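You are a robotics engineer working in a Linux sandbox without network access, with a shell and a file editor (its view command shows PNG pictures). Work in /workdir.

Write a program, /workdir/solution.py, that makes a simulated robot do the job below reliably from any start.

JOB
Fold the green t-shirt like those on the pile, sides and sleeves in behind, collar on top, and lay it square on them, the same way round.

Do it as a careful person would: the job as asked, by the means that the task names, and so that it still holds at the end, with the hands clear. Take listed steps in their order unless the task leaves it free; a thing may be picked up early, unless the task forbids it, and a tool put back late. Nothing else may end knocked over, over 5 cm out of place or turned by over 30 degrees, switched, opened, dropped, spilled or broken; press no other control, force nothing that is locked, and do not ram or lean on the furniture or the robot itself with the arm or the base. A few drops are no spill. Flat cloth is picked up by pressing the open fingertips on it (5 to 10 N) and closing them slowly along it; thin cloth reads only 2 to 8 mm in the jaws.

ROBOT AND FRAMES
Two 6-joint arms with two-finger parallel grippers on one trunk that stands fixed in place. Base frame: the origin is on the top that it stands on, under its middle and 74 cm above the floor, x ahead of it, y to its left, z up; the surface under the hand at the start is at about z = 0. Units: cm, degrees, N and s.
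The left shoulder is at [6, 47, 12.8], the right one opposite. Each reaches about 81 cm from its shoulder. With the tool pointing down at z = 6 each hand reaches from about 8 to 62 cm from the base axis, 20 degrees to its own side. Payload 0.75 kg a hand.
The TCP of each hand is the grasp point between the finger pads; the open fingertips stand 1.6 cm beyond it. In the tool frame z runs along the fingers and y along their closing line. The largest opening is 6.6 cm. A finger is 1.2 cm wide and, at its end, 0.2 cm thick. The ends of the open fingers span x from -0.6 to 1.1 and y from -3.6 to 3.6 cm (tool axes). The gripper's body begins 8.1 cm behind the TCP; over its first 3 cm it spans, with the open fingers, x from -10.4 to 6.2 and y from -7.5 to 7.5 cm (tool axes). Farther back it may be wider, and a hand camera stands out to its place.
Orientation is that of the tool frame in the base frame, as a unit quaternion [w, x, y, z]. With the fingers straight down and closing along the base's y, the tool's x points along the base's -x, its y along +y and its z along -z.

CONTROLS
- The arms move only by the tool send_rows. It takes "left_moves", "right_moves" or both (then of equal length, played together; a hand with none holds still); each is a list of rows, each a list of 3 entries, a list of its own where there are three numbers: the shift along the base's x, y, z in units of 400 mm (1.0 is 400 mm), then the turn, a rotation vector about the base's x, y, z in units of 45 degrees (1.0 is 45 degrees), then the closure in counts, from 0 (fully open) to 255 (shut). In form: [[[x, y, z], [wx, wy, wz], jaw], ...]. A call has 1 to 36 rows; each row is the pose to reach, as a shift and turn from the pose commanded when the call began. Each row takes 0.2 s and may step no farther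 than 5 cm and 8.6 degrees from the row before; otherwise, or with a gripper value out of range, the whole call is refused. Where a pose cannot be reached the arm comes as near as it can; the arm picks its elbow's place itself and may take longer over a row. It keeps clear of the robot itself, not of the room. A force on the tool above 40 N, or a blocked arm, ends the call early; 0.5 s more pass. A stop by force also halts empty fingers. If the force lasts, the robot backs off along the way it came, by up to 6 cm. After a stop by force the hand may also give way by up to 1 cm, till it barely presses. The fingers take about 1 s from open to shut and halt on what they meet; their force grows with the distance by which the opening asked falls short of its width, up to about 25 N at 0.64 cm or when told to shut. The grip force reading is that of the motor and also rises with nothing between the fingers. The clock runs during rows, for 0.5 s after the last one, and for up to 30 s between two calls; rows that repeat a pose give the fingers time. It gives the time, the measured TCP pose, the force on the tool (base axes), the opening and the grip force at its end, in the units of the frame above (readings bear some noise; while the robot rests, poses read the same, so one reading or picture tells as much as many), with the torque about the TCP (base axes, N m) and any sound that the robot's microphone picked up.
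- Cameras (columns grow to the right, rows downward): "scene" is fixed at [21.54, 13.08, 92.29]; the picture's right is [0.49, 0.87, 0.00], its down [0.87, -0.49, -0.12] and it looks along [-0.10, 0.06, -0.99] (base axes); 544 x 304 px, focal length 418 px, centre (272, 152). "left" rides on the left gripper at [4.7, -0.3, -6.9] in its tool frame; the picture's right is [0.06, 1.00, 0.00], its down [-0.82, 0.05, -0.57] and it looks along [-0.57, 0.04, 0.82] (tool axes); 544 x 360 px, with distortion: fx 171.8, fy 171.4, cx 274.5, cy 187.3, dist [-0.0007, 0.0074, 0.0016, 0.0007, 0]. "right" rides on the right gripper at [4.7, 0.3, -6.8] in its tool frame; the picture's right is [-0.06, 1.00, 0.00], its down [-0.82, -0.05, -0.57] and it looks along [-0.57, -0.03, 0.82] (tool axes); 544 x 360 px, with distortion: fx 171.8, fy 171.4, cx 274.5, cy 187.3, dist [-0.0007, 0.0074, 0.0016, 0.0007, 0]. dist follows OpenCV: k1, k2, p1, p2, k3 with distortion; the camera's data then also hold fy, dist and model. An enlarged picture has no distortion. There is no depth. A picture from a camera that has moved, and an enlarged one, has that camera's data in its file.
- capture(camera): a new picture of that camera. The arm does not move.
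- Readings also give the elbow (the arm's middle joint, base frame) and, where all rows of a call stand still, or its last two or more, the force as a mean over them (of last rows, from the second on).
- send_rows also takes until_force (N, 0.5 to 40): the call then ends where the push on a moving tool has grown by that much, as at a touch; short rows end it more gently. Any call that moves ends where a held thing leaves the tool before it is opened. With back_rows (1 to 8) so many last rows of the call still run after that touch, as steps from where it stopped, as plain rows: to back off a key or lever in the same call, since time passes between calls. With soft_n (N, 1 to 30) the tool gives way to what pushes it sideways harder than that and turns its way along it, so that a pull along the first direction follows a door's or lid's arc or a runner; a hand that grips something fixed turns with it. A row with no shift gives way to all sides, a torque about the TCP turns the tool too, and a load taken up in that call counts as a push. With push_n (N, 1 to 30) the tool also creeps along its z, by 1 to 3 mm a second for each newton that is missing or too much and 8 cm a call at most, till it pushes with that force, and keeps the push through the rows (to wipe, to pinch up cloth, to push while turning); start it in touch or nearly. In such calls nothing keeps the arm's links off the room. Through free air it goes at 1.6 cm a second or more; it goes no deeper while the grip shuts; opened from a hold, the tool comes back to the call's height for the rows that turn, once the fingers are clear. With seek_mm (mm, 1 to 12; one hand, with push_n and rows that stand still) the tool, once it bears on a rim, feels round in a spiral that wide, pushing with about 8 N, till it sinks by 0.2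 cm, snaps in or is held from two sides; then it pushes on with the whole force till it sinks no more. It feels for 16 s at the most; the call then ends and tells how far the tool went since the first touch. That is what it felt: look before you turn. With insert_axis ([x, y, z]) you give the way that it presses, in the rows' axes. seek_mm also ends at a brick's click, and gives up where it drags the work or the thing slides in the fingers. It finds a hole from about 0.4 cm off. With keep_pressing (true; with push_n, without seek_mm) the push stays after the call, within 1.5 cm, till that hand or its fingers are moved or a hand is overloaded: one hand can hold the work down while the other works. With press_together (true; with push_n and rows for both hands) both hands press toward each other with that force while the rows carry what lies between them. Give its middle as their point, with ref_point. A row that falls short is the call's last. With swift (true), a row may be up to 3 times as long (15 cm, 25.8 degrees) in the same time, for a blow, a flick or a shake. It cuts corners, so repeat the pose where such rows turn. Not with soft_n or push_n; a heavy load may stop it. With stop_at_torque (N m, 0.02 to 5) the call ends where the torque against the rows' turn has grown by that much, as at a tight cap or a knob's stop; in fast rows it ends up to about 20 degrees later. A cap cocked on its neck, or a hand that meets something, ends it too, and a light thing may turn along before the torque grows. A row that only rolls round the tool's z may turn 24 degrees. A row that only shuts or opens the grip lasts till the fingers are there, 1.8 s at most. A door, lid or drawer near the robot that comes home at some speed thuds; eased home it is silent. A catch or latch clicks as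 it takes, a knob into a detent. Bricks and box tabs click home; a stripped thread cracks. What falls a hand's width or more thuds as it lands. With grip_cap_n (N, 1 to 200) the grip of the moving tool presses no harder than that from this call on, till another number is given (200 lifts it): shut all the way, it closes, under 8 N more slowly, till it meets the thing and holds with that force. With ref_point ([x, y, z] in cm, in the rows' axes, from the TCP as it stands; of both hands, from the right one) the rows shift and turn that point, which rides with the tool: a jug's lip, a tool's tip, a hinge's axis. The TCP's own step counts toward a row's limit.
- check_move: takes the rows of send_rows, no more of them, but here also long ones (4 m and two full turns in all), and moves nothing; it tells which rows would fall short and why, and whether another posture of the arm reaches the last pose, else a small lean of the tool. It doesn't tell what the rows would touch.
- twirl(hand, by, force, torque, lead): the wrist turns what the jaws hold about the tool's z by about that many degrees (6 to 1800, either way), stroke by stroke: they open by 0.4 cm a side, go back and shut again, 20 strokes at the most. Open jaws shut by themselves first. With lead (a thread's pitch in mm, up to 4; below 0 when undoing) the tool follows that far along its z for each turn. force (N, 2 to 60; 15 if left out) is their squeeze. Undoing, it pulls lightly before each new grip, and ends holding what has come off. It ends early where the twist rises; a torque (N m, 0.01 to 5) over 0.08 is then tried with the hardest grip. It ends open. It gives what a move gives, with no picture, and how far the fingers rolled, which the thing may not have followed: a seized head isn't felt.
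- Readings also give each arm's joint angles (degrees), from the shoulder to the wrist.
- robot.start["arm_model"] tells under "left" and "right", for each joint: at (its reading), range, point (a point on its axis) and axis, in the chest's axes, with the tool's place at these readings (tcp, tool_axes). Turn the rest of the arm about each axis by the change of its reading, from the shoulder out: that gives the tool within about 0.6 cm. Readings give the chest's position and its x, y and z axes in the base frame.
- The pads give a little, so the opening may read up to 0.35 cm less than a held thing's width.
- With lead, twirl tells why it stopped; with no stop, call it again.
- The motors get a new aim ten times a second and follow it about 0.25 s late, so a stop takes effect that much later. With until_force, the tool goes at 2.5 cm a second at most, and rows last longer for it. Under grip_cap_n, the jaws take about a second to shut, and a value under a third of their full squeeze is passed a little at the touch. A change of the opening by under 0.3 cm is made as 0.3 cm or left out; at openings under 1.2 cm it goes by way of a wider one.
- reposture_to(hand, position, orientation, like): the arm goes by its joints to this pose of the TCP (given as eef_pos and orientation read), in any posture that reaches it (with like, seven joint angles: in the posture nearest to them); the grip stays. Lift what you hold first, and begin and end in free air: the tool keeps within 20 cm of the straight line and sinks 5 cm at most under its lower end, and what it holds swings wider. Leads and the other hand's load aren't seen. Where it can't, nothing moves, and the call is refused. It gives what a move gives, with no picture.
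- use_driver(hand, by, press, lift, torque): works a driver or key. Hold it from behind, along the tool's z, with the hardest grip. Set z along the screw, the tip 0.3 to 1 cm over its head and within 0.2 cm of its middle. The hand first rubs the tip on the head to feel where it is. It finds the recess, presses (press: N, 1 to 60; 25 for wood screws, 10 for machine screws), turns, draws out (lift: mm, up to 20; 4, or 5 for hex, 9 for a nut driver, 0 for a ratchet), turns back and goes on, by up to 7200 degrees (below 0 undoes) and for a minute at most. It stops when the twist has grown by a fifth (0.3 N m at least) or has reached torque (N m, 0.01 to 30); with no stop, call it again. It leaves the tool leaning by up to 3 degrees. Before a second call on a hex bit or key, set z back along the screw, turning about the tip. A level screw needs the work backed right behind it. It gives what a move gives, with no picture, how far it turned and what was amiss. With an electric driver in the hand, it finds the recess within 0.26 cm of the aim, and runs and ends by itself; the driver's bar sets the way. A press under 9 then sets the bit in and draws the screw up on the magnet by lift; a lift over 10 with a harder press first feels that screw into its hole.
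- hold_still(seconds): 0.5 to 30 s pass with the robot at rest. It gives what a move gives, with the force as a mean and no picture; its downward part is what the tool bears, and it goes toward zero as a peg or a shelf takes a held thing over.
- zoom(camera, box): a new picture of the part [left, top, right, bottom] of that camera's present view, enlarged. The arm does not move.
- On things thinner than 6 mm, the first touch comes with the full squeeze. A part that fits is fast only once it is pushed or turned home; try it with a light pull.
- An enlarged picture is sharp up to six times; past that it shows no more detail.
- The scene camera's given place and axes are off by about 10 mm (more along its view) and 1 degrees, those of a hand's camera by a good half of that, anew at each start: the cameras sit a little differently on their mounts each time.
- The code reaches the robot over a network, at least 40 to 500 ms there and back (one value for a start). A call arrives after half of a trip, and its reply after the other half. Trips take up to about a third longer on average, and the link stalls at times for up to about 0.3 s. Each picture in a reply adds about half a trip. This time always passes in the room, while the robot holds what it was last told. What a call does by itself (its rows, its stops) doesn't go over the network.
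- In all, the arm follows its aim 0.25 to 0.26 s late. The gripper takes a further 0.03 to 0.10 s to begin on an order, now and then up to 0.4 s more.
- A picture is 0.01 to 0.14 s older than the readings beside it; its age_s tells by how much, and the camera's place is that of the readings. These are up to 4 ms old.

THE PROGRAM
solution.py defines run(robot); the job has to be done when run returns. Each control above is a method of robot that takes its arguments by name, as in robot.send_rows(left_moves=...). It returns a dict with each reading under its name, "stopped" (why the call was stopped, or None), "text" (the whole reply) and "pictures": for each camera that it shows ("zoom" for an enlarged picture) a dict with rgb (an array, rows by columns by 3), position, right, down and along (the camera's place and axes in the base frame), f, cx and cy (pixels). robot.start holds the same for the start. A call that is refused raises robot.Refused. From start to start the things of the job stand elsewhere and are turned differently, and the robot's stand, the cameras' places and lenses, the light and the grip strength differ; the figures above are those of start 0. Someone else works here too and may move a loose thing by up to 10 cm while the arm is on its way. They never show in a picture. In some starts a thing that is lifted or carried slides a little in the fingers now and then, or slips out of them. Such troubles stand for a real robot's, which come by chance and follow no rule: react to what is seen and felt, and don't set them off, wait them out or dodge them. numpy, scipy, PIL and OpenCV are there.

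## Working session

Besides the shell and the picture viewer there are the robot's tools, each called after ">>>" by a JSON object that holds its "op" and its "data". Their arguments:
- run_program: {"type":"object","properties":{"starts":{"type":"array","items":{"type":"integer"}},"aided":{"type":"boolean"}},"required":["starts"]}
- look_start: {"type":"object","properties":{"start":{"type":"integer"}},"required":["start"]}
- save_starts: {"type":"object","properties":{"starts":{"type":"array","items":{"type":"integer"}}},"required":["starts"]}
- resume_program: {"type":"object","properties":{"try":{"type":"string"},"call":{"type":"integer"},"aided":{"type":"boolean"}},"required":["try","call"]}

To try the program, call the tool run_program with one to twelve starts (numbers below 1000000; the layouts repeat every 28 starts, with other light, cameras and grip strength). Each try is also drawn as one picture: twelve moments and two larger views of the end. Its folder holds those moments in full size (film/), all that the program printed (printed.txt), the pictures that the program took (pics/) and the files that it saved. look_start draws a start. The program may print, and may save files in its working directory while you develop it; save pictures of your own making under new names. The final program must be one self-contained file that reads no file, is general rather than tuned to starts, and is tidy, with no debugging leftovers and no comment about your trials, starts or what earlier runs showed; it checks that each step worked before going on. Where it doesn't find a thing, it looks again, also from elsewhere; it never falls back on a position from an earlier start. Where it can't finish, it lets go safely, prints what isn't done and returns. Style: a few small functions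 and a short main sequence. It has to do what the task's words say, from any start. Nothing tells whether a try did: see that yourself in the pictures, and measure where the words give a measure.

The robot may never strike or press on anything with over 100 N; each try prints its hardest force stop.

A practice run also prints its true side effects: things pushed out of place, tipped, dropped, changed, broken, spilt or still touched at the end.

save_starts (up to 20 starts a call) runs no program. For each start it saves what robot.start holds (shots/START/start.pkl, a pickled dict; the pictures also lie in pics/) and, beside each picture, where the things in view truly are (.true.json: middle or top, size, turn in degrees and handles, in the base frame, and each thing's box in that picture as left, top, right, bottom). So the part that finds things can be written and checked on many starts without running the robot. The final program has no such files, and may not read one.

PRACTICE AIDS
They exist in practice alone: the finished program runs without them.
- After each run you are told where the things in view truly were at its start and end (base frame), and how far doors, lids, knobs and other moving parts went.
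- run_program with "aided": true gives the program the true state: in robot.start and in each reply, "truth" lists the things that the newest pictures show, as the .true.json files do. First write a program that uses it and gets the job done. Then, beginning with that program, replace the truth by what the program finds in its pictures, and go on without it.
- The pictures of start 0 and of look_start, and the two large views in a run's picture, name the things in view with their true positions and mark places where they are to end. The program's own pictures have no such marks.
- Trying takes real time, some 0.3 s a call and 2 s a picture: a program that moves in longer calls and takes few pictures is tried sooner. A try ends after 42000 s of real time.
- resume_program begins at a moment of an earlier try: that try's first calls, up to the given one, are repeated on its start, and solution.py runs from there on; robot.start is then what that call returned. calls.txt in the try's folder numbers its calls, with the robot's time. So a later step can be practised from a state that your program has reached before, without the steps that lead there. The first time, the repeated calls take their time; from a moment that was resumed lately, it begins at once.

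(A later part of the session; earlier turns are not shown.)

View /workdir/view/a.png

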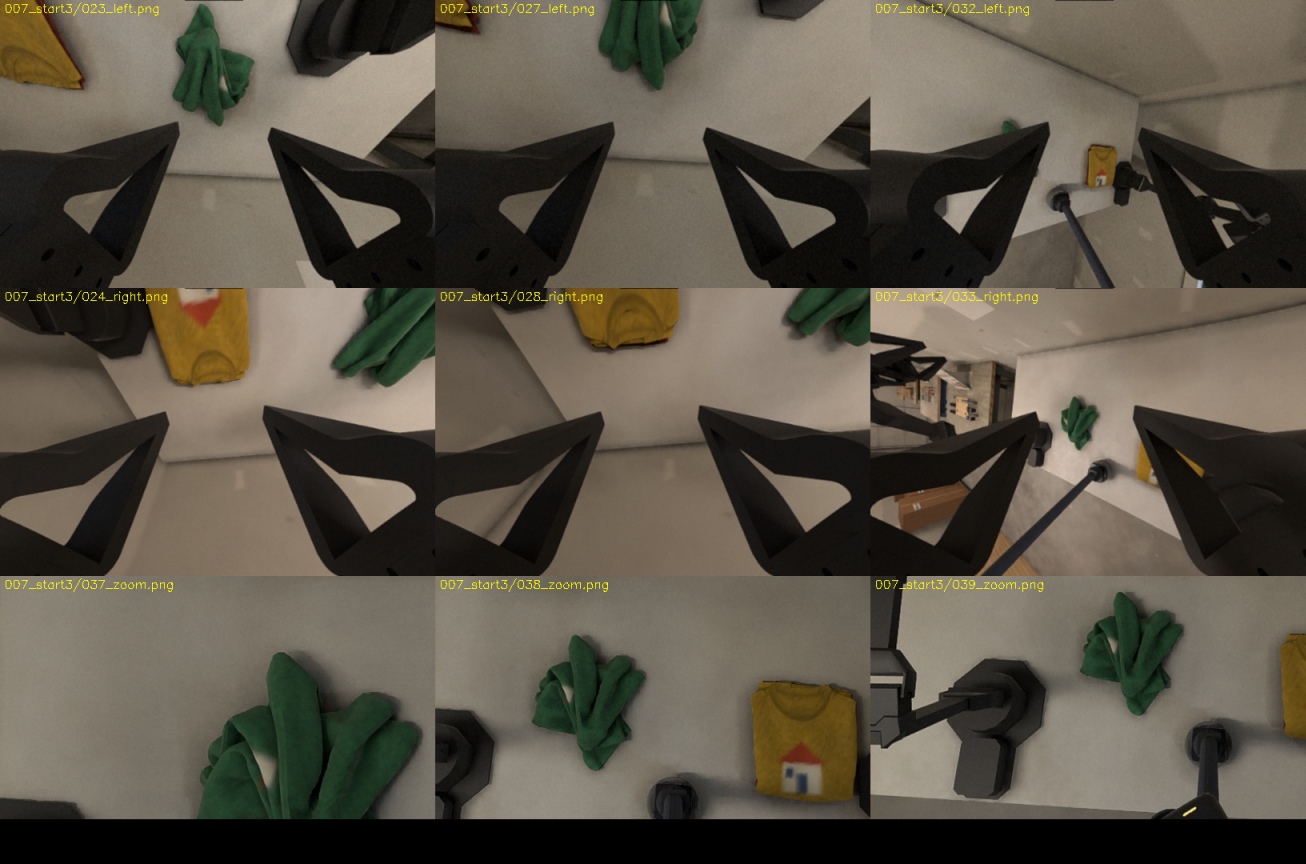

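```bash
cd /workdir; ls; ls runs tools dev; cat dev/lib.py; cat dev/mock.py
```

```text
dev
pics
runs
shots
solution.py
start0
tools
view
dev:
__pycache__
lib.py
mock.py

runs:
002_start1
004_start3
005_start2
005_start3
005_start4
005_start5
005_start6
005_start8
006_start13
006_start15
006_start17
006_start18
006_start2
006_start20
006_start21
006_start3
006_start4
006_start5
006_start6
006_start8
007_start0
007_start14
007_start3

tools:
hover.py
ikcheck.py
mont.py
rect.py
sheet.py
views.py
import numpy as np, cv2, time, pickle, os
from scipy.spatial.transform import Rotation as R, Slerp
HANDS=('left','right')
SHOULDER={'left':np.array([6,47,12.8]),'right':np.array([6,-47,12.8])}
DOWN=R.from_matrix(np.diag([-1.,1,-1]))
UP=np.array([0,0,1.])
def quat(q): return R.from_quat([q[1],q[2],q[3],q[0]])
def unit(v): v=np.asarray(v,float); return v/np.linalg.norm(v)
def heading(a): return np.array([np.cos(np.radians(a)),np.sin(np.radians(a)),0.])
def bearing(v): return np.degrees(np.arctan2(v[1],v[0]))
def wrap(a,p=360): return (a+p/2)%p-p/2
def ori(yaw=0,lean=0,towards=0):
    """fingers down, turned by yaw, then leaning so that they point 'lean' degrees towards the bearing"""
    return R.from_rotvec(np.cross(heading(towards),UP)*np.radians(lean))*R.from_euler('z',yaw,degrees=True)*DOWN
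def joints(h,p,q):
    M=q.as_matrix(); z=M[:,2]
    w=np.asarray(p)-19.97*z-SHOULDER[h]; d=np.linalg.norm(w); rho=np.hypot(w[0],w[1])
    if d>60.5 or d<8: return None
    a,b=30.59,30.0
    elev=np.arctan2(w[2],rho)+np.arccos((a*a+d*d-b*b)/(2*a*d))
    out=np.array([w[0]/rho,w[1]/rho,0]); E=a*(np.cos(elev)*out+np.sin(elev)*UP); f=(w-E)/b
    side=np.cross(UP,out); ax=np.cross(f,z); n=np.linalg.norm(ax); ax=ax/n if n>1e-6 else side
    roll=np.degrees(np.arctan2(np.cross(side,ax)@f,side@ax))
    pitch=np.degrees(np.arccos(np.clip(f@z,-1,1)))
    twist=np.degrees(np.arctan2(np.cross(ax,M[:,1])@z,ax@M[:,1]))
    return dict(waist=bearing(w),sh=90-np.degrees(elev)-11.3,elbow=np.degrees(np.arccos(np.clip(E@f/a,-1,1)))+11.3,roll=roll,pitch=pitch,twist=twist,d=d,E=E+SHOULDER[h])
def reachable(h,p,q):
    j=joints(h,p,q)
    return j is not None and j['d']<59.3 and j['sh']<67 and j['pitch']<122 and abs(j['twist'])<170 and j['elbow']<172
def easy(h,p,yaw,lean0=0):
    t=bearing(np.asarray(p)-SHOULDER[h])
    for lean in np.arange(lean0,125,1.):
        q=ori(yaw,lean,t)
        if reachable(h,p,q): return q
    raise ValueError(('unreachable',h,p))
def project(p,P):
    d=np.asarray(P,float)-np.asarray(p['position'])
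    z=d@np.asarray(p['along']); zz=np.where(z>0.1,z,0.1); x=d@np.asarray(p['right'])/zz; y=d@np.asarray(p['down'])/zz
    if p.get('dist') is not None:
        k1,k2,p1,p2,k3=p['dist']; r2=x*x+y*y; s=1+k1*r2+k2*r2*r2+k3*r2**3
        x,y=x*s+2*p1*x*y+p2*(r2+2*x*x), y*s+p1*(r2+2*y*y)+2*p2*x*y
    return np.where(z>0.1,p['cx']+p['f']*x,-1e4), p['cy']+p.get('fy',p['f'])*y
class Bot:
    def __init__(s,robot):
        s.r=robot; s.last=robot.start; s.t0=time.time(); s.n=0; s.log=[]
        s.p={h:np.array(robot.start[h+'_eef_pos'],float) for h in HANDS}
        s.q={h:quat(robot.start[h+'_orientation']) for h in HANDS}
        s.j={h:0 for h in HANDS}; s.yaw={h:0. for h in HANDS}
    def say(s,*a):
        with open('log.txt','a') as f: print(*a,file=f)
    def truth(s,name='green'):
        for o in [s.last]+s.log[::-1]+[s.r.start]:
            for t in o.get('truth') or []:
                if name in t['name']: return t
    def note(s,what,o,t):
        s.n+=1; s.last=o; s.log.append({k:v for k,v in o.items() if k!='pictures'})
        msg=f"#{s.n} {what} t={o.get('time')} real={time.time()-t:.0f}/{time.time()-s.t0:.0f}"
        for h in HANDS:
            if h+'_eef_pos' in o and h in what:
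                e=(quat(o[h+'_orientation'])*s.q[h].inv()).as_rotvec(degrees=True)
                msg+=f" | {h[0]} cmd={np.round(s.p[h],1).tolist()} err={np.round(o[h+'_eef_pos']-s.p[h],2).tolist()} rot={np.round(e,1).tolist()} F={o[h+'_wrist_force']} w={o[h+'_gripper_width']}"
        for l in o['text'].split('\n'):
            if any(k in l for k in('reach','stopped','sound','heard','left the','slip','short')): msg+='\n    !! '+l
        g=[t for t in o.get('truth') or [] if 'green' in t['name']]
        if g: g=g[0]; msg+=f"\n      own={g.get('own_corners')} neck={g.get('neck')} open={g.get('lies_open')} top={g.get('top_z')}"
        s.say(msg)
    def play(s,tracks,**kw):
        """tracks: hand -> list of (p,q,jaw)"""
        N=max(map(len,tracks.values()))
        tracks={h:list(t)+[t[-1]]*(N-len(t)) for h,t in tracks.items()}
        for i in range(0,N,36):
            a={h+'_moves':[[((np.asarray(p)-s.p[h])/40).tolist(),((q*s.q[h].inv()).as_rotvec(degrees=True)/45).tolist(),int(round(j))] for p,q,j in t[i:i+36]] for h,t in tracks.items()}
            t0=time.time(); o=s.r.send_rows(**a,**kw)
            for h,t in tracks.items():
                p,q,j=t[i:i+36][-1]; s.p[h]=np.array(p,float); s.q[h]=q; s.j[h]=j
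                if 'as far along as the tool got' in o['text']: s.p[h][2]=o[h+'_eef_pos'][2]
                elif o['stopped'] or 'out of reach' in o['text']:
                    s.p[h]=np.array(o[h+'_eef_pos']); s.q[h]=quat(o[h+'_orientation'])
            s.note('+'.join(tracks)+f" rows={len(t[i:i+36])}",o,t0)
            if o['stopped']: break
        return o
    def rows(s,legs,step=4.9,turn=8.4):
        """legs: list of dict(hand->(p,q,j)) with optional 'step','n'; hands move in step"""
        hs=[h for h in HANDS if any(h in l for l in legs)]
        cur={h:(s.p[h],s.q[h],s.j[h]) for h in hs}; tr={h:[] for h in hs}
        for l in legs:
            tg={}
            for h in hs:
                p,q,j=l.get(h,cur[h]); p=cur[h][0] if p is None else np.array(p,float)
                tg[h]=(p,cur[h][1] if q is None else q,cur[h][2] if j is None else j)
            n=max([l.get('n',1)]+[int(np.ceil(max(np.linalg.norm(tg[h][0]-cur[h][0])/l.get('step',step),np.degrees((tg[h][1]*cur[h][1].inv()).magnitude())/l.get('turn',turn)))) for h in hs])
            for h in hs:
                (p0,q0,j0),(p1,q1,j1)=cur[h],tg[h]; w=(q1*q0.inv()).as_rotvec()
                tr[h]+=[(p0+(p1-p0)*k/n,R.from_rotvec(w*k/n)*q0,j0+(j1-j0)*k/n) for k in range(1,n+1)]
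            cur=tg
        return tr
    def go(s,*legs,**kw):
        tr=s.rows(legs)
        for h,t in tr.items():
            bad=[i for i,(p,q,j) in enumerate(t) if not reachable(h,p,q)]
            if bad: s.say('   predicted unreachable',h,bad)
        return s.play(tr,**kw)
    def fly(s,*legs,**kw):
        """legs: hand -> (p,yaw[,lean0]); the lean is found for each piece"""
        cur={h:(s.p[h],s.yaw[h],0) for h in HANDS}; out=[]
        for l in legs:
            hs=[h for h in HANDS if h in l]; tg={h:(np.array(l[h][0],float),l[h][1],l[h][2] if len(l[h])>2 else 0) for h in hs}
            n=max(1,int(round(max(np.linalg.norm(tg[h][0]-cur[h][0]) for h in hs)/14)))
            for k in range(1,n+1):
                d={x:l[x] for x in l if x not in HANDS}
                for h in hs:
                    p,y,e=[a+(b-a)*k/n for a,b in zip(cur[h],tg[h])]
                    d[h]=(p,easy(h,p,y,e),None)
                out.append(d)
            cur.update(tg)
        for h in HANDS: s.yaw[h]=cur[h][1]
        return s.go(*out,**kw)
    def snap(s,cam,name,box=None):
        p=s.cap(cam) if box is None else s.zoom(cam,box)
        pickle.dump(dict(pic=p,truth=s.last.get('truth'),reading=[l for l in s.log if 'time' in l][-1] if any('time' in l for l in s.log) else None,n=s.n),open(f'{s.n:03d}_{name}_{cam}.pkl','wb'))
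        return p
    def cap(s,cam):
        t=time.time(); o=s.r.capture(camera=cam); s.note('cap '+cam[0],o,t); return o['pictures'][cam]
    def zoom(s,cam,box):
        t=time.time(); o=s.r.zoom(camera=cam,box=[int(x) for x in box]); s.note('zoom '+cam[0],o,t); return o['pictures']['zoom']
def start_id(robot):
    for i in range(30):
        s=pickle.load(open(f'/workdir/shots/{i}/start.pkl','rb'))
        if np.allclose(s['pictures']['scene']['position'],robot.start['pictures']['scene']['position'],atol=0.05): return i

def grasp_ori(h,p,yaw):
    """closing line level; leaning about it only as far as reach asks"""
    t=yaw if abs(wrap(bearing(np.asarray(p)-SHOULDER[h])-yaw))<90 else yaw+180
    for lean in range(0,50):
        q=ori(yaw,lean,t)
        if reachable(h,[p[0],p[1],1],q) and reachable(h,[p[0],p[1],9],q): return q,lean
    return None,None
def tip_drop(q):
    c=np.array([[x,y,1.6] for x in(-0.6,1.1) for y in(-3.4,3.4)])
    return -q.apply(c)[:,2].min()
"""Kinematic stand-in for the robot: checks row limits and reach only."""
import sys,pickle,json,os,copy; sys.path.insert(0,'/workdir/dev'); sys.path.insert(0,'/workdir')
from lib import *
class Mock:
    class Refused(Exception): pass
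    def __init__(s,i,truths=None):
        s.start=pickle.load(open(f'/workdir/shots/{i}/start.pkl','rb'))
        s.start['truth']=json.load(open(f'/workdir/shots/{i}/pics/000_scene.true.json'))['things']
        s.st=dict(s.start); s.p={h:np.array(s.start[h+'_eef_pos']) for h in HANDS}; s.q={h:quat(s.start[h+'_orientation']) for h in HANDS}; s.t=0; s.truths=truths; s.k=0
    def reply(s,**k):
        o=dict(s.st); o['text']=''; o['time']=round(s.t,1)
        for h in HANDS:
            o[h+'_eef_pos']=s.p[h].tolist(); x,y,z,w=s.q[h].as_quat(); o[h+'_orientation']=[w,x,y,z]
        o['truth']=s.st['truth']; o.update(k); return o
    def send_rows(s,left_moves=None,right_moves=None,swift=False,until_force=None,**k):
        for h,m in(('left',left_moves),('right',right_moves)):
            if m is None: continue
            assert 1<=len(m)<=36; p0,q0=s.p[h],s.q[h]
            for d,w,j in m:
                p=p0+np.array(d)*40; q=R.from_rotvec(np.array(w)*45,degrees=True)*q0; f=3 if swift else 1
                assert np.linalg.norm(p-s.p[h])<=5*f and np.degrees((q*s.q[h].inv()).magnitude())<=8.6*f and 0<=j<=255
                s.p[h],s.q[h]=p,q; J=joints(h,p,q)
                if J is None or J['pitch']>126 or J['sh']>70 or abs(J['twist'])>175: print('UNREACH',h,np.round(p),J)
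        s.t+=0.2*len(left_moves or right_moves)+0.7
        return s.reply()
    def capture(s,camera):
        s.t+=.4
        if camera=='scene' and s.truths and s.k<len(s.truths):
            t=copy.deepcopy(s.st['truth']); t[0].update(s.truths[s.k]); s.st['truth']=t; s.k+=1
        return s.reply(pictures=s.start['pictures'])
    def zoom(s,camera,box): s.t+=.4; return s.reply(pictures={'zoom':s.start['pictures'][camera]})
```

```bash
cd /workdir; cat tools/rect.py tools/views.py tools/mont.py; cat solution.py; ls runs/006_start1 | head -50
```

```text
import pickle, numpy as np, cv2, json, sys
def project(p, P):
    d=P-np.asarray(p['position'])
    z=d@np.asarray(p['along']); x=d@np.asarray(p['right'])/z; y=d@np.asarray(p['down'])/z
    if 'dist' in p and p['dist'] is not None:
        k1,k2,p1,p2,k3=p['dist']; r2=x*x+y*y; s=1+k1*r2+k2*r2*r2+k3*r2**3
        x,y=x*s+2*p1*x*y+p2*(r2+2*x*x), y*s+p1*(r2+2*y*y)+2*p2*x*y
    u=p['cx']+p['f']*x; v=p['cy']+p.get('fy',p['f'])*y
    u[z<=0]=-1e4
    return u,v
def rect(p,z=0,xr=(-20,70),yr=(-70,80),s=4,grid=True):
    X,Y=np.meshgrid(np.arange(xr[1],xr[0],-1/s),np.arange(yr[1],yr[0],-1/s),indexing='ij')
    u,v=project(p,np.dstack([X,Y,np.full_like(X,z)]))
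    im=cv2.remap(np.ascontiguousarray(p['rgb'][:,:,::-1]),u.astype('f4'),v.astype('f4'),cv2.INTER_LINEAR)
    if grid:
        o=im.copy()
        for x in range(int(np.ceil(xr[0]/10)*10),int(xr[1]),10):
            r=int((xr[1]-x)*s); cv2.line(o,(0,r),(im.shape[1],r),(255,255,0),1); cv2.putText(im,str(x),(0,r),0,0.4,(0,255,255),1)
        for y in range(int(np.ceil(yr[0]/10)*10),int(yr[1]),10):
            c=int((yr[1]-y)*s); cv2.line(o,(c,0),(c,im.shape[0]),(255,255,0),1); cv2.putText(im,str(y),(c,10),0,0.4,(0,255,255),1)
        im=cv2.addWeighted(im,0.8,o,0.2,0)
    return im
if __name__=='__main__':
    ims=[]
    for i in map(int,sys.argv[1:]):
        s=pickle.load(open(f'shots/{i}/start.pkl','rb'))
        im=rect(s['pictures']['scene'],s=3.5); cv2.putText(im,str(i),(25,40),0,0.7,(0,0,255),2); ims.append(im)
    cv2.imwrite('view/rect.png',np.vstack([np.hstack(ims[r:r+3]) for r in range(0,len(ims),3)]))
import sys,pickle,glob,cv2,numpy as np
sys.path.insert(0,'/workdir/tools')
from rect import rect
from mont import mont
# usage: views.py run name cols scale [x0 x1 y0 y1]
run,name,cols,s=sys.argv[1],sys.argv[2],int(sys.argv[3]),float(sys.argv[4])
ext=[float(x) for x in sys.argv[5:9]] or [0,62,-25,55]
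ims=[]
for d in sorted(glob.glob(f'runs/{run}_start*'),key=lambda d:int(d.split('start')[1])):
    for nm in name.split(','):
      for f in sorted(glob.glob(f'{d}/*_{nm}_*.pkl')):
        D=pickle.load(open(f,'rb')); im=rect(D['pic'],0.5,ext[:2],ext[2:],s)
        im=cv2.convertScaleAbs(im,alpha=1.3)
        g=[t for t in D['truth'] or [] if 'green' in t['name']]
        if g and 'own_corners' in g[0]:
            for k,c in enumerate(g[0]['own_corners']+[g[0]['neck']]):
                cv2.circle(im,(int((ext[3]-c[1])*s),int((ext[1]-c[0])*s)),3,[(0,0,255),(0,128,255),(255,0,0),(255,0,255),(255,255,255)][k],-1)
        cv2.putText(im,d.split('start')[1]+' '+nm,(25,30),0,0.6,(0,0,255),2); ims.append(im)
mont(ims,cols,'view/a.png')
import sys,cv2,numpy as np,glob
def mont(ims,cols,out,scale=1.0):
    H=max(x.shape[0] for x in ims);W=max(x.shape[1] for x in ims)
    ims=[cv2.copyMakeBorder(x,0,H-x.shape[0],0,W-x.shape[1],0) for x in ims]
    while len(ims)%cols: ims.append(np.zeros_like(ims[0]))
    m=np.vstack([np.hstack(ims[i:i+cols]) for i in range(0,len(ims),cols)])
    if scale!=1: m=cv2.resize(m,None,fx=scale,fy=scale,interpolation=cv2.INTER_AREA if scale<1 else cv2.INTER_CUBIC)
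    cv2.imwrite(out,m)
if __name__=='__main__':
    cols=int(sys.argv[1]); scale=float(sys.argv[2]); ims=[]
    for f in sys.argv[3:]:
        im=cv2.imread(f); cv2.putText(im,f.replace('runs/','').replace('/pics',''),(5,15),0,0.5,(0,255,255),1); ims.append(im)
    mont(ims,cols,'/workdir/view/a.png',scale)
import sys; sys.path.insert(0,'/workdir/dev')
from lib import *
def check(b,h,name,*poses):
    rows=[[((np.array(p)-b.p[h])/40).tolist(),((q*b.q[h].inv()).as_rotvec(degrees=True)/45).tolist(),0] for p,q in poses]
    try: t=b.r.check_move(**{h+'_moves':rows})['text']
    except Exception as e: t='EXC '+str(e)
    b.say('CHECK',name,h,'::',t.replace('\n',' / ')[:700])
def line(p0,p1,q,n): return [(np.array(p0)+(np.array(p1)-np.array(p0))*k/n,q) for k in range(n+1)]
def run(robot):
    b=Bot(robot); sid=start_id(robot)
    if sid==3:
        check(b,'right','post yaw90 x=20..0 y=0 z=3',*line([20,0,3],[0,0,3],ori(90),20))
        check(b,'right','post yaw0 x=20..0 y=0 z=3',*line([20,0,3],[0,0,3],ori(0),20))
        check(b,'right','post yaw90 x=20..0 y=6 z=3',*line([20,6,3],[0,6,3],ori(90),20))
        check(b,'right','post yaw0 y=-20..0 x=0 z=6',*line([0,-20,6],[0,0,6],ori(0),20))
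        check(b,'left','post yaw0 y=20..0 x=0 z=3',*line([0,20,3],[0,0,3],ori(0),20))
        check(b,'left','post yaw0 x=20..0 y=4 z=2',*line([20,4,2],[0,4,2],ori(0),20))
        check(b,'left','post yaw0 lean20 x=20..0 y=4 z=2',*line([20,4,2],[0,4,2],ori(0,20,180),20))
        check(b,'left','base yaw0 x=30..10 y=40',*line([30,40,2],[10,40,2],ori(0),20))
        check(b,'left','base yaw-90 x=30..10 y=40',*line([30,40,2],[10,40,2],ori(-90),20))
        check(b,'left','base yaw-90 x=11 y=20..40',*line([11,20,2],[11,40,2],ori(-90),20))
        check(b,'right','base yaw0 x=6 y=-20..-40 z=6',*line([6,-20,6],[6,-40,6],ori(0),20))
        check(b,'right','base yaw90 x=0 y=-20..-40 z=6',*line([0,-20,6],[0,-40,6],ori(90),20))
        for ln,tw in((20,-90),(35,-120),(45,-140),(60,-150)):
            check(b,'left',f'pile yaw-90 lean{ln} tw{tw} x=20..-10 y=-14 z=8',*line([20,-14,8],[-10,-14,8],ori(-90,ln,tw),30))
            check(b,'left',f'pile yaw-90 lean{ln+15} tw{tw} x=20..-10 y=-14 z=27',*line([20,-14,27],[-10,-14,27],ori(-90,ln+15,tw),30))
    b.go({'left':([18,20,36],ori(0),0),'right':([18,-22,36],ori(0),0)}); b.snap('left','over1'); b.snap('right','over1'); b.snap('scene','over1')
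    b.go({'left':([30,20,34],ori(0),0),'right':([28,-20,34],ori(0),0)}); b.snap('left','over2'); b.snap('right','over2')
    b.go({'left':([30,30,40],ori(-100,20,-45),0),'right':([28,-25,40],ori(100,20,45),0)})
    b.go({'left':([30,22,52],ori(-170,45,-45)*R.identity(),0),'right':([22,-22,52],ori(190,45,55),0)}); b.snap('left','over3'); b.snap('right','over3')
    b.go({'left':([32,48,26],ori(-90),0),'right':([36,-48,26],ori(90),0)}); b.snap('scene','clear')
    for z in (0.3,0.6): b.snap('scene','z',[100,100,100+544*z,100+200*z])
    b.snap('scene','z',[100,100,200,300])ls: cannot access 'runs/006_start1': No such file or directory
```

```bash
cd /workdir; python tools/views.py 006 diag 4 5 0 62 -15 55; cp view/a.png view/b.png; python tools/views.py 006 laid 4 5 0 62 -15 55; ls runs/006_start3; cat runs/006_start3/log.txt | cut -c1-260 | head -70
```

```text
002_heap_hover_left.pkl
008_line_scene.pkl
010_hem_hover_right.pkl
017_diag_scene.pkl
019_sleeve_hover_right.pkl
024_hang_scene.pkl
025_hang_left.pkl
027_laidheld_scene.pkl
030_laid_scene.pkl
031_laidzoom_scene.pkl
calls.txt
film
film.png
log.pkl
log.txt
pics
printed.txt
solution.py
start 3 {'n': 2, 'press': 0.3, 'gap': -4, 'lay': 'slow'}
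pick left [ 8.2 16.9  0.7] 9.849014511117048 0
#1 left rows=10 t=2.8 real=7/7 | l cmd=[8.2, 16.9, 12.0] err=[-0.22, 0.68, 0.4] rot=[1.1, -0.9, -0.1] F=[-0.4, 3.4, -0.6] w=6.6
      own=[[23.3, 13.9, 0.6], [18.2, 15.8, 0.2], [23.3, 20.5, 0.1], [5.7, 16.5, 0.7]] neck=[15.7, 22.3, 0.2] open=0.2 top=8.0
#2 cap l t=None real=2/9
      own=[[23.3, 13.9, 0.6], [18.2, 15.8, 0.2], [23.3, 20.5, 0.1], [5.7, 16.5, 0.7]] neck=[15.7, 22.3, 0.2] open=0.2 top=8.0
#3 left rows=2 t=4.6 real=3/13 | l cmd=[8.2, 16.9, 3.4] err=[-0.28, -0.08, 0.71] rot=[0.5, -0.9, -0.1] F=[-0.2, 0.5, 2.7] w=6.6
      own=[[23.3, 13.9, 0.6], [18.2, 15.8, 0.2], [23.3, 20.5, 0.1], [5.7, 16.5, 0.7]] neck=[15.7, 22.3, 0.2] open=0.2 top=8.0
#4 left rows=6 t=6.7 real=46/59 | l cmd=[8.2, 16.9, 2.1] err=[-0.24, -0.1, 0.0] rot=[0.1, -0.8, -0.2] F=[-0.1, -2.2, 3.3] w=6.6
    !! stopped in row 6 (left hand): the force on the tool changed by as much as was asked; the commanded pose now lies on the row's line, as far along as the tool got
      own=[[23.3, 13.9, 0.6], [18.2, 15.8, 0.2], [23.3, 20.5, 0.1], [5.7, 16.4, 0.7]] neck=[15.7, 22.3, 0.2] open=0.2 top=8.0
#5 left rows=3 t=9.3 real=114/173 | l cmd=[8.2, 16.9, 1.8] err=[-0.23, -0.05, 0.29] rot=[0.3, -0.9, -0.1] F=[-0.4, -0.3, 1.5] w=0.3
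      own=[[23.1, 13.9, 0.6], [18.2, 15.8, 0.2], [23.3, 20.5, 0.1], [5.9, 17.0, 2.0]] neck=[15.7, 22.4, 0.2] open=0.2 top=8.1
   predicted unreachable left [10, 11, 12, 13, 25, 26, 27, 28]
#6 left+right rows=36 t=17.4 real=369/542 | l cmd=[38.0, 40.0, 18.0] err=[-0.01, -0.13, -0.15] rot=[-0.4, 1.4, 0.4] F=[4.0, -0.7, 0.8] w=0.28 | r cmd=[36.0, -30.0, 22.0] err=[-0.03, -0.23, 0.0] rot=[0.5, 0.2, -0.4] F=[-2.5, -1.1, -1.3] w=6.6
      own=[[36.7, 13.9, 2.4], [32.2, -6.8, 0.2], [38.2, 9.4, 0.1], [38.2, 42.1, 17.9]] neck=[33.5, 23.0, 1.9] open=0.37 top=18.2
#7 left+right rows=4 t=19.0 real=78/620 | l cmd=[38.0, 52.0, 5.0] err=[-0.15, -0.06, 0.5] rot=[-0.7, 0.2, 0.2] F=[0.8, 0.4, 1.6] w=0.28 | r cmd=[36.0, -30.0, 22.0] err=[-0.02, -0.22, 0.01] rot=[0.5, 0.2, -0.4] F=[-2.1, -1.9, -0.7] w=6.6
      own=[[36.5, 19.9, 2.6], [34.4, -1.6, 0.2], [37.9, 14.3, 0.1], [38.0, 54.1, 5.6]] neck=[32.2, 29.1, 1.9] open=0.43 top=5.9
#8 cap s t=None real=15/635
      own=[[36.5, 19.9, 2.6], [34.4, -1.6, 0.2], [37.9, 14.3, 0.1], [38.1, 54.1, 5.6]] neck=[32.2, 29.1, 1.9] open=0.43 top=5.8
pick right [34.6  0.9  0.2] 86.15754687208515 0
#9 right rows=7 t=21.7 real=100/735 | r cmd=[34.6, 0.9, 12.0] err=[-0.25, -0.07, -0.42] rot=[0.0, 0.6, 0.0] F=[-4.3, -5.9, -1.6] w=6.6
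      own=[[36.5, 19.9, 2.6], [34.4, -1.6, 0.2], [37.9, 14.3, 0.1], [38.0, 54.1, 5.5]] neck=[32.2, 29.1, 1.9] open=0.43 top=5.8
#10 cap r t=None real=11/746
      own=[[36.5, 19.9, 2.6], [34.4, -1.6, 0.2], [37.9, 14.3, 0.1], [38.0, 54.1, 5.5]] neck=[32.2, 29.1, 1.9] open=0.43 top=5.8
#11 right rows=2 t=23.4 real=62/808 | r cmd=[34.6, 0.9, 3.4] err=[-0.01, -0.04, -0.31] rot=[0.3, 0.5, 0.0] F=[0.1, 2.0, 0.6] w=6.6
      own=[[36.5, 19.9, 2.6], [34.4, -1.6, 0.2], [37.9, 14.3, 0.1], [38.0, 54.1, 5.5]] neck=[32.2, 29.1, 1.9] open=0.43 top=5.8
#12 right rows=6 t=25.0 real=65/872 | r cmd=[34.6, 0.9, 2.2] err=[-0.05, -0.07, 0.0] rot=[0.5, 0.5, 0.0] F=[-0.7, 0.2, 0.2] w=6.6
    !! stopped in row 5 (right hand): the force on the tool changed by as much as was asked; the commanded pose now lies on the row's line, as far along as the tool got
      own=[[36.5, 19.9, 2.6], [34.4, -1.6, 0.4], [37.9, 14.3, 0.1], [38.0, 54.1, 5.5]] neck=[32.2, 29.1, 1.9] open=0.43 top=5.7
#13 right rows=3 t=27.6 real=100/972 | r cmd=[34.6, 0.9, 1.9] err=[-0.12, -0.29, 0.42] rot=[-0.2, 0.7, -0.0] F=[-4.1, -6.0, 0.3] w=0.28
      own=[[36.4, 19.9, 2.6], [33.7, 0.0, 0.7], [37.9, 14.3, 0.1], [38.0, 54.1, 5.5]] neck=[32.1, 29.1, 1.9] open=0.41 top=5.7
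diag 51.31327900805491
#14 left+right rows=20 t=32.4 real=164/1137 | l cmd=[47.0, 41.7, 4.0] err=[-0.43, -0.28, 0.51] rot=[-0.5, 0.6, 0.3] F=[-3.0, 0.1, 0.5] w=0.28 | r cmd=[47.0, -9.7, 4.0] err=[-0.64, -0.34, 0.69] rot=[-0.1, 1.2, -0.4] F=[-4.4, -4.3, -0.1] w=0.28
      own=[[30.7, 11.8, 0.6], [45.7, -10.8, 3.3], [24.4, 5.5, 0.1], [46.8, 43.6, 4.6]] neck=[32.1, 31.8, 0.2] open=0.53 top=5.5
#15 right rows=1 t=34.0 real=56/1193 | r cmd=[47.0, -9.7, 4.0] err=[-0.55, -0.26, 0.71] rot=[0.1, 1.1, -0.2] F=[-4.0, -2.1, 0.5] w=6.6
      own=[[30.7, 11.8, 0.6], [45.4, -11.0, 0.5], [24.4, 5.5, 0.1], [46.9, 43.6, 4.6]] neck=[32.1, 31.8, 0.2] open=0.53 top=5.2
#16 right rows=7 t=36.2 real=77/1269 | r cmd=[40.0, -28.0, 24.0] err=[0.28, 0.29, 0.47] rot=[0.2, 0.5, 0.2] F=[4.1, 1.7, 1.6] w=6.6
      own=[[30.7, 11.8, 0.6], [45.4, -11.0, 0.5], [24.4, 5.5, 0.1], [46.9, 43.6, 4.6]] neck=[32.1, 31.8, 0.2] open=0.53 top=5.2
#17 cap s t=None real=9/1279
      own=[[30.7, 11.8, 0.6], [45.4, -11.0, 0.5], [24.4, 5.5, 0.1], [46.9, 43.6, 4.6]] neck=[32.1, 31.8, 0.2] open=0.53 top=5.2
pick right [26.5  6.9  0.1] 34.78426042597706 3
   predicted unreachable right [8]
#18 right rows=9 t=39.2 real=94/1372 | r cmd=[26.4, 6.9, 12.0] err=[-0.19, -0.11, 0.57] rot=[-0.8, -0.1, 0.6] F=[-3.5, -7.1, -2.3] w=6.6
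      own=[[30.7, 11.8, 0.6], [45.4, -11.0, 0.5], [24.4, 5.5, 0.1], [47.0, 43.6, 4.6]] neck=[32.1, 31.8, 0.2] open=0.53 top=5.2
#19 cap r t=None real=10/1382
      own=[[30.7, 11.8, 0.6], [45.4, -11.0, 0.5], [24.4, 5.5, 0.1], [47.0, 43.6, 4.6]] neck=[32.1, 31.8, 0.2] open=0.53 top=5.2
#20 right rows=2 t=40.8 real=48/1431 | r cmd=[26.4, 6.9, 3.5] err=[-0.03, -0.14, -0.7] rot=[-1.7, 0.2, 0.3] F=[3.5, 8.5, -0.4] w=6.6
      own=[[30.7, 11.8, 0.6], [45.4, -11.0, 0.5], [24.5, 5.5, 0.1], [47.0, 43.6, 4.6]] neck=[32.1, 31.8, 0.2] open=0.53 top=5.2
#21 right rows=6 t=42.3 real=60/1490 | r cmd=[26.4, 6.9, 2.5] err=[-0.07, -0.15, 0.0] rot=[-0.6, -0.3, 0.0] F=[-0.9, -2.5, 2.9] w=6.6
    !! stopped in row 4 (right hand): the force on the tool changed by as much as was asked; the commanded pose now lies on the row's line, as far along as the tool got
      own=[[30.7, 11.8, 0.6], [45.4, -11.0, 0.5], [24.4, 5.5, 0.1], [47.0, 43.6, 4.6]] neck=[32.1, 31.8, 0.2] open=0.53 top=5.2
#22 right rows=3 t=44.9 real=102/1592 | r cmd=[26.4, 6.9, 2.2] err=[-0.07, -0.16, 0.28] rot=[-0.6, -0.2, 0.1] F=[1.0, 2.2, 0.1] w=0.4
      own=[[30.7, 11.4, 1.0], [45.3, -11.0, 0.4], [23.2, 5.4, 0.4], [47.0, 43.6, 4.6]] neck=[31.8, 30.6, 0.5] open=0.51 top=5.1
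#23 left+right rows=15 t=48.7 real=153/1745 | l cmd=[42.0, 34.5, 47.0] err=[0.25, -0.25, 0.73] rot=[-0.4, 0.3, -0.2] F=[-4.1, -0.2, -5.8] w=0.28 | r cmd=[42.0, -8.5, 47.0] err=[0.9, 1.07, -0.8] rot=[-0.9, 1.9, 0.2] F=[2.8, 3.2, 1.1] w=0.4
      own=[[44.5, 29.2, 12.3], [45.7, -4.7, 11.6], [44.0, -9.2, 43.4], [42.5, 36.3, 47.6]] neck=[40.4, 14.3, 33.8] open=0.2 top=47.8
#24 cap s t=None real=8/1753
      own=[[44.0, 29.4, 12.2], [45.8, -4.5, 11.6], [44.0, -9.1, 43.5], [42.5, 36.3, 47.6]] neck=[40.6, 14.4, 33.8] open=0.19 top=47.9
#25 cap l t=None real=16/1769
      own=[[42.8, 29.5, 12.3], [41.2, -4.0, 11.7], [44.0, -9.1, 43.5], [42.5, 36.3, 47.6]] neck=[40.4, 14.4, 33.8] open=0.18 top=47.9
#26 left+right rows=14 t=53.1 real=143/1911 | l cmd=[21.0, 32.5, 6.0] err=[0.18, -0.16, 1.12] rot=[-0.1, 0.2, 0.5] F=[2.4, -2.5, -0.4] w=0.28 | r cmd=[21.0, -10.5, 6.0] err=[0.02, -0.19, 0.69] rot=[-0.5, 0.6, -0.2] F=[1.7, 4.7, -1.0] w=0.38
      own=[[48.8, 28.5, 0.2], [49.9, -5.1, 0.1], [21.4, -14.0, 5.2], [21.5, 34.7, 7.2]] neck=[26.8, 10.9, 0.2] open=0.63 top=7.5
#27 cap s t=None real=12/1923
      own=[[48.8, 28.5, 0.2], [49.9, -5.1, 0.1], [21.3, -14.1, 5.2], [21.5, 34.7, 7.1]] neck=[26.7, 10.9, 0.2] open=0.63 top=7.4
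#28 left+right rows=1 t=55.3 real=49/1972 | l cmd=[21.0, 32.5, 6.0] err=[0.06, -0.1, 1.07] rot=[-0.2, -0.0, 0.4] F=[2.0, -1.9, 0.2] w=6.6 | r cmd=[21.0, -10.5, 6.0] err=[-0.05, -0.32, 0.64] rot=[-0.5, 0.6, -0.3] F=[1.9, 3.4, -1.8] w=6.56
      own=[[48.8, 28.5, 0.2], [49.9, -5.1, 0.1], [20.7, -14.4, 0.6], [18.7, 35.4, 0.2]] neck=[26.8, 10.9, 0.2] open=0.65 top=3.9
#29 left+right rows=11 t=58.3 real=7/1979 | l cmd=[30.0, 56.0, 30.0] err=[-0.24, -0.57, 0.74] rot=[-0.4, -0.4, 0.3] F=[-3.0, -1.0, -2.5] w=6.6 | r cmd=[30.0, -40.0, 30.0] err=[0.01, -0.07, 0.52] rot=[0.5, 0.8, 0.0] F=[0.0, 0.0, -1.7] w=6.56
      own=[[48.8, 28.5, 0.2], [49.9, -5.1, 0.1], [20.7, -14.4, 0.6], [18.7, 35.4, 0.2]] neck=[26.8, 10.9, 0.2] open=0.65 top=3.9
#30 cap s t=None real=2/1981
      own=[[48.8, 28.5, 0.2], [49.9, -5.1, 0.1], [20.7, -14.4, 0.6], [18.7, 35.4, 0.2]] neck=[26.8, 10.9, 0.2] open=0.65 top=3.9
```

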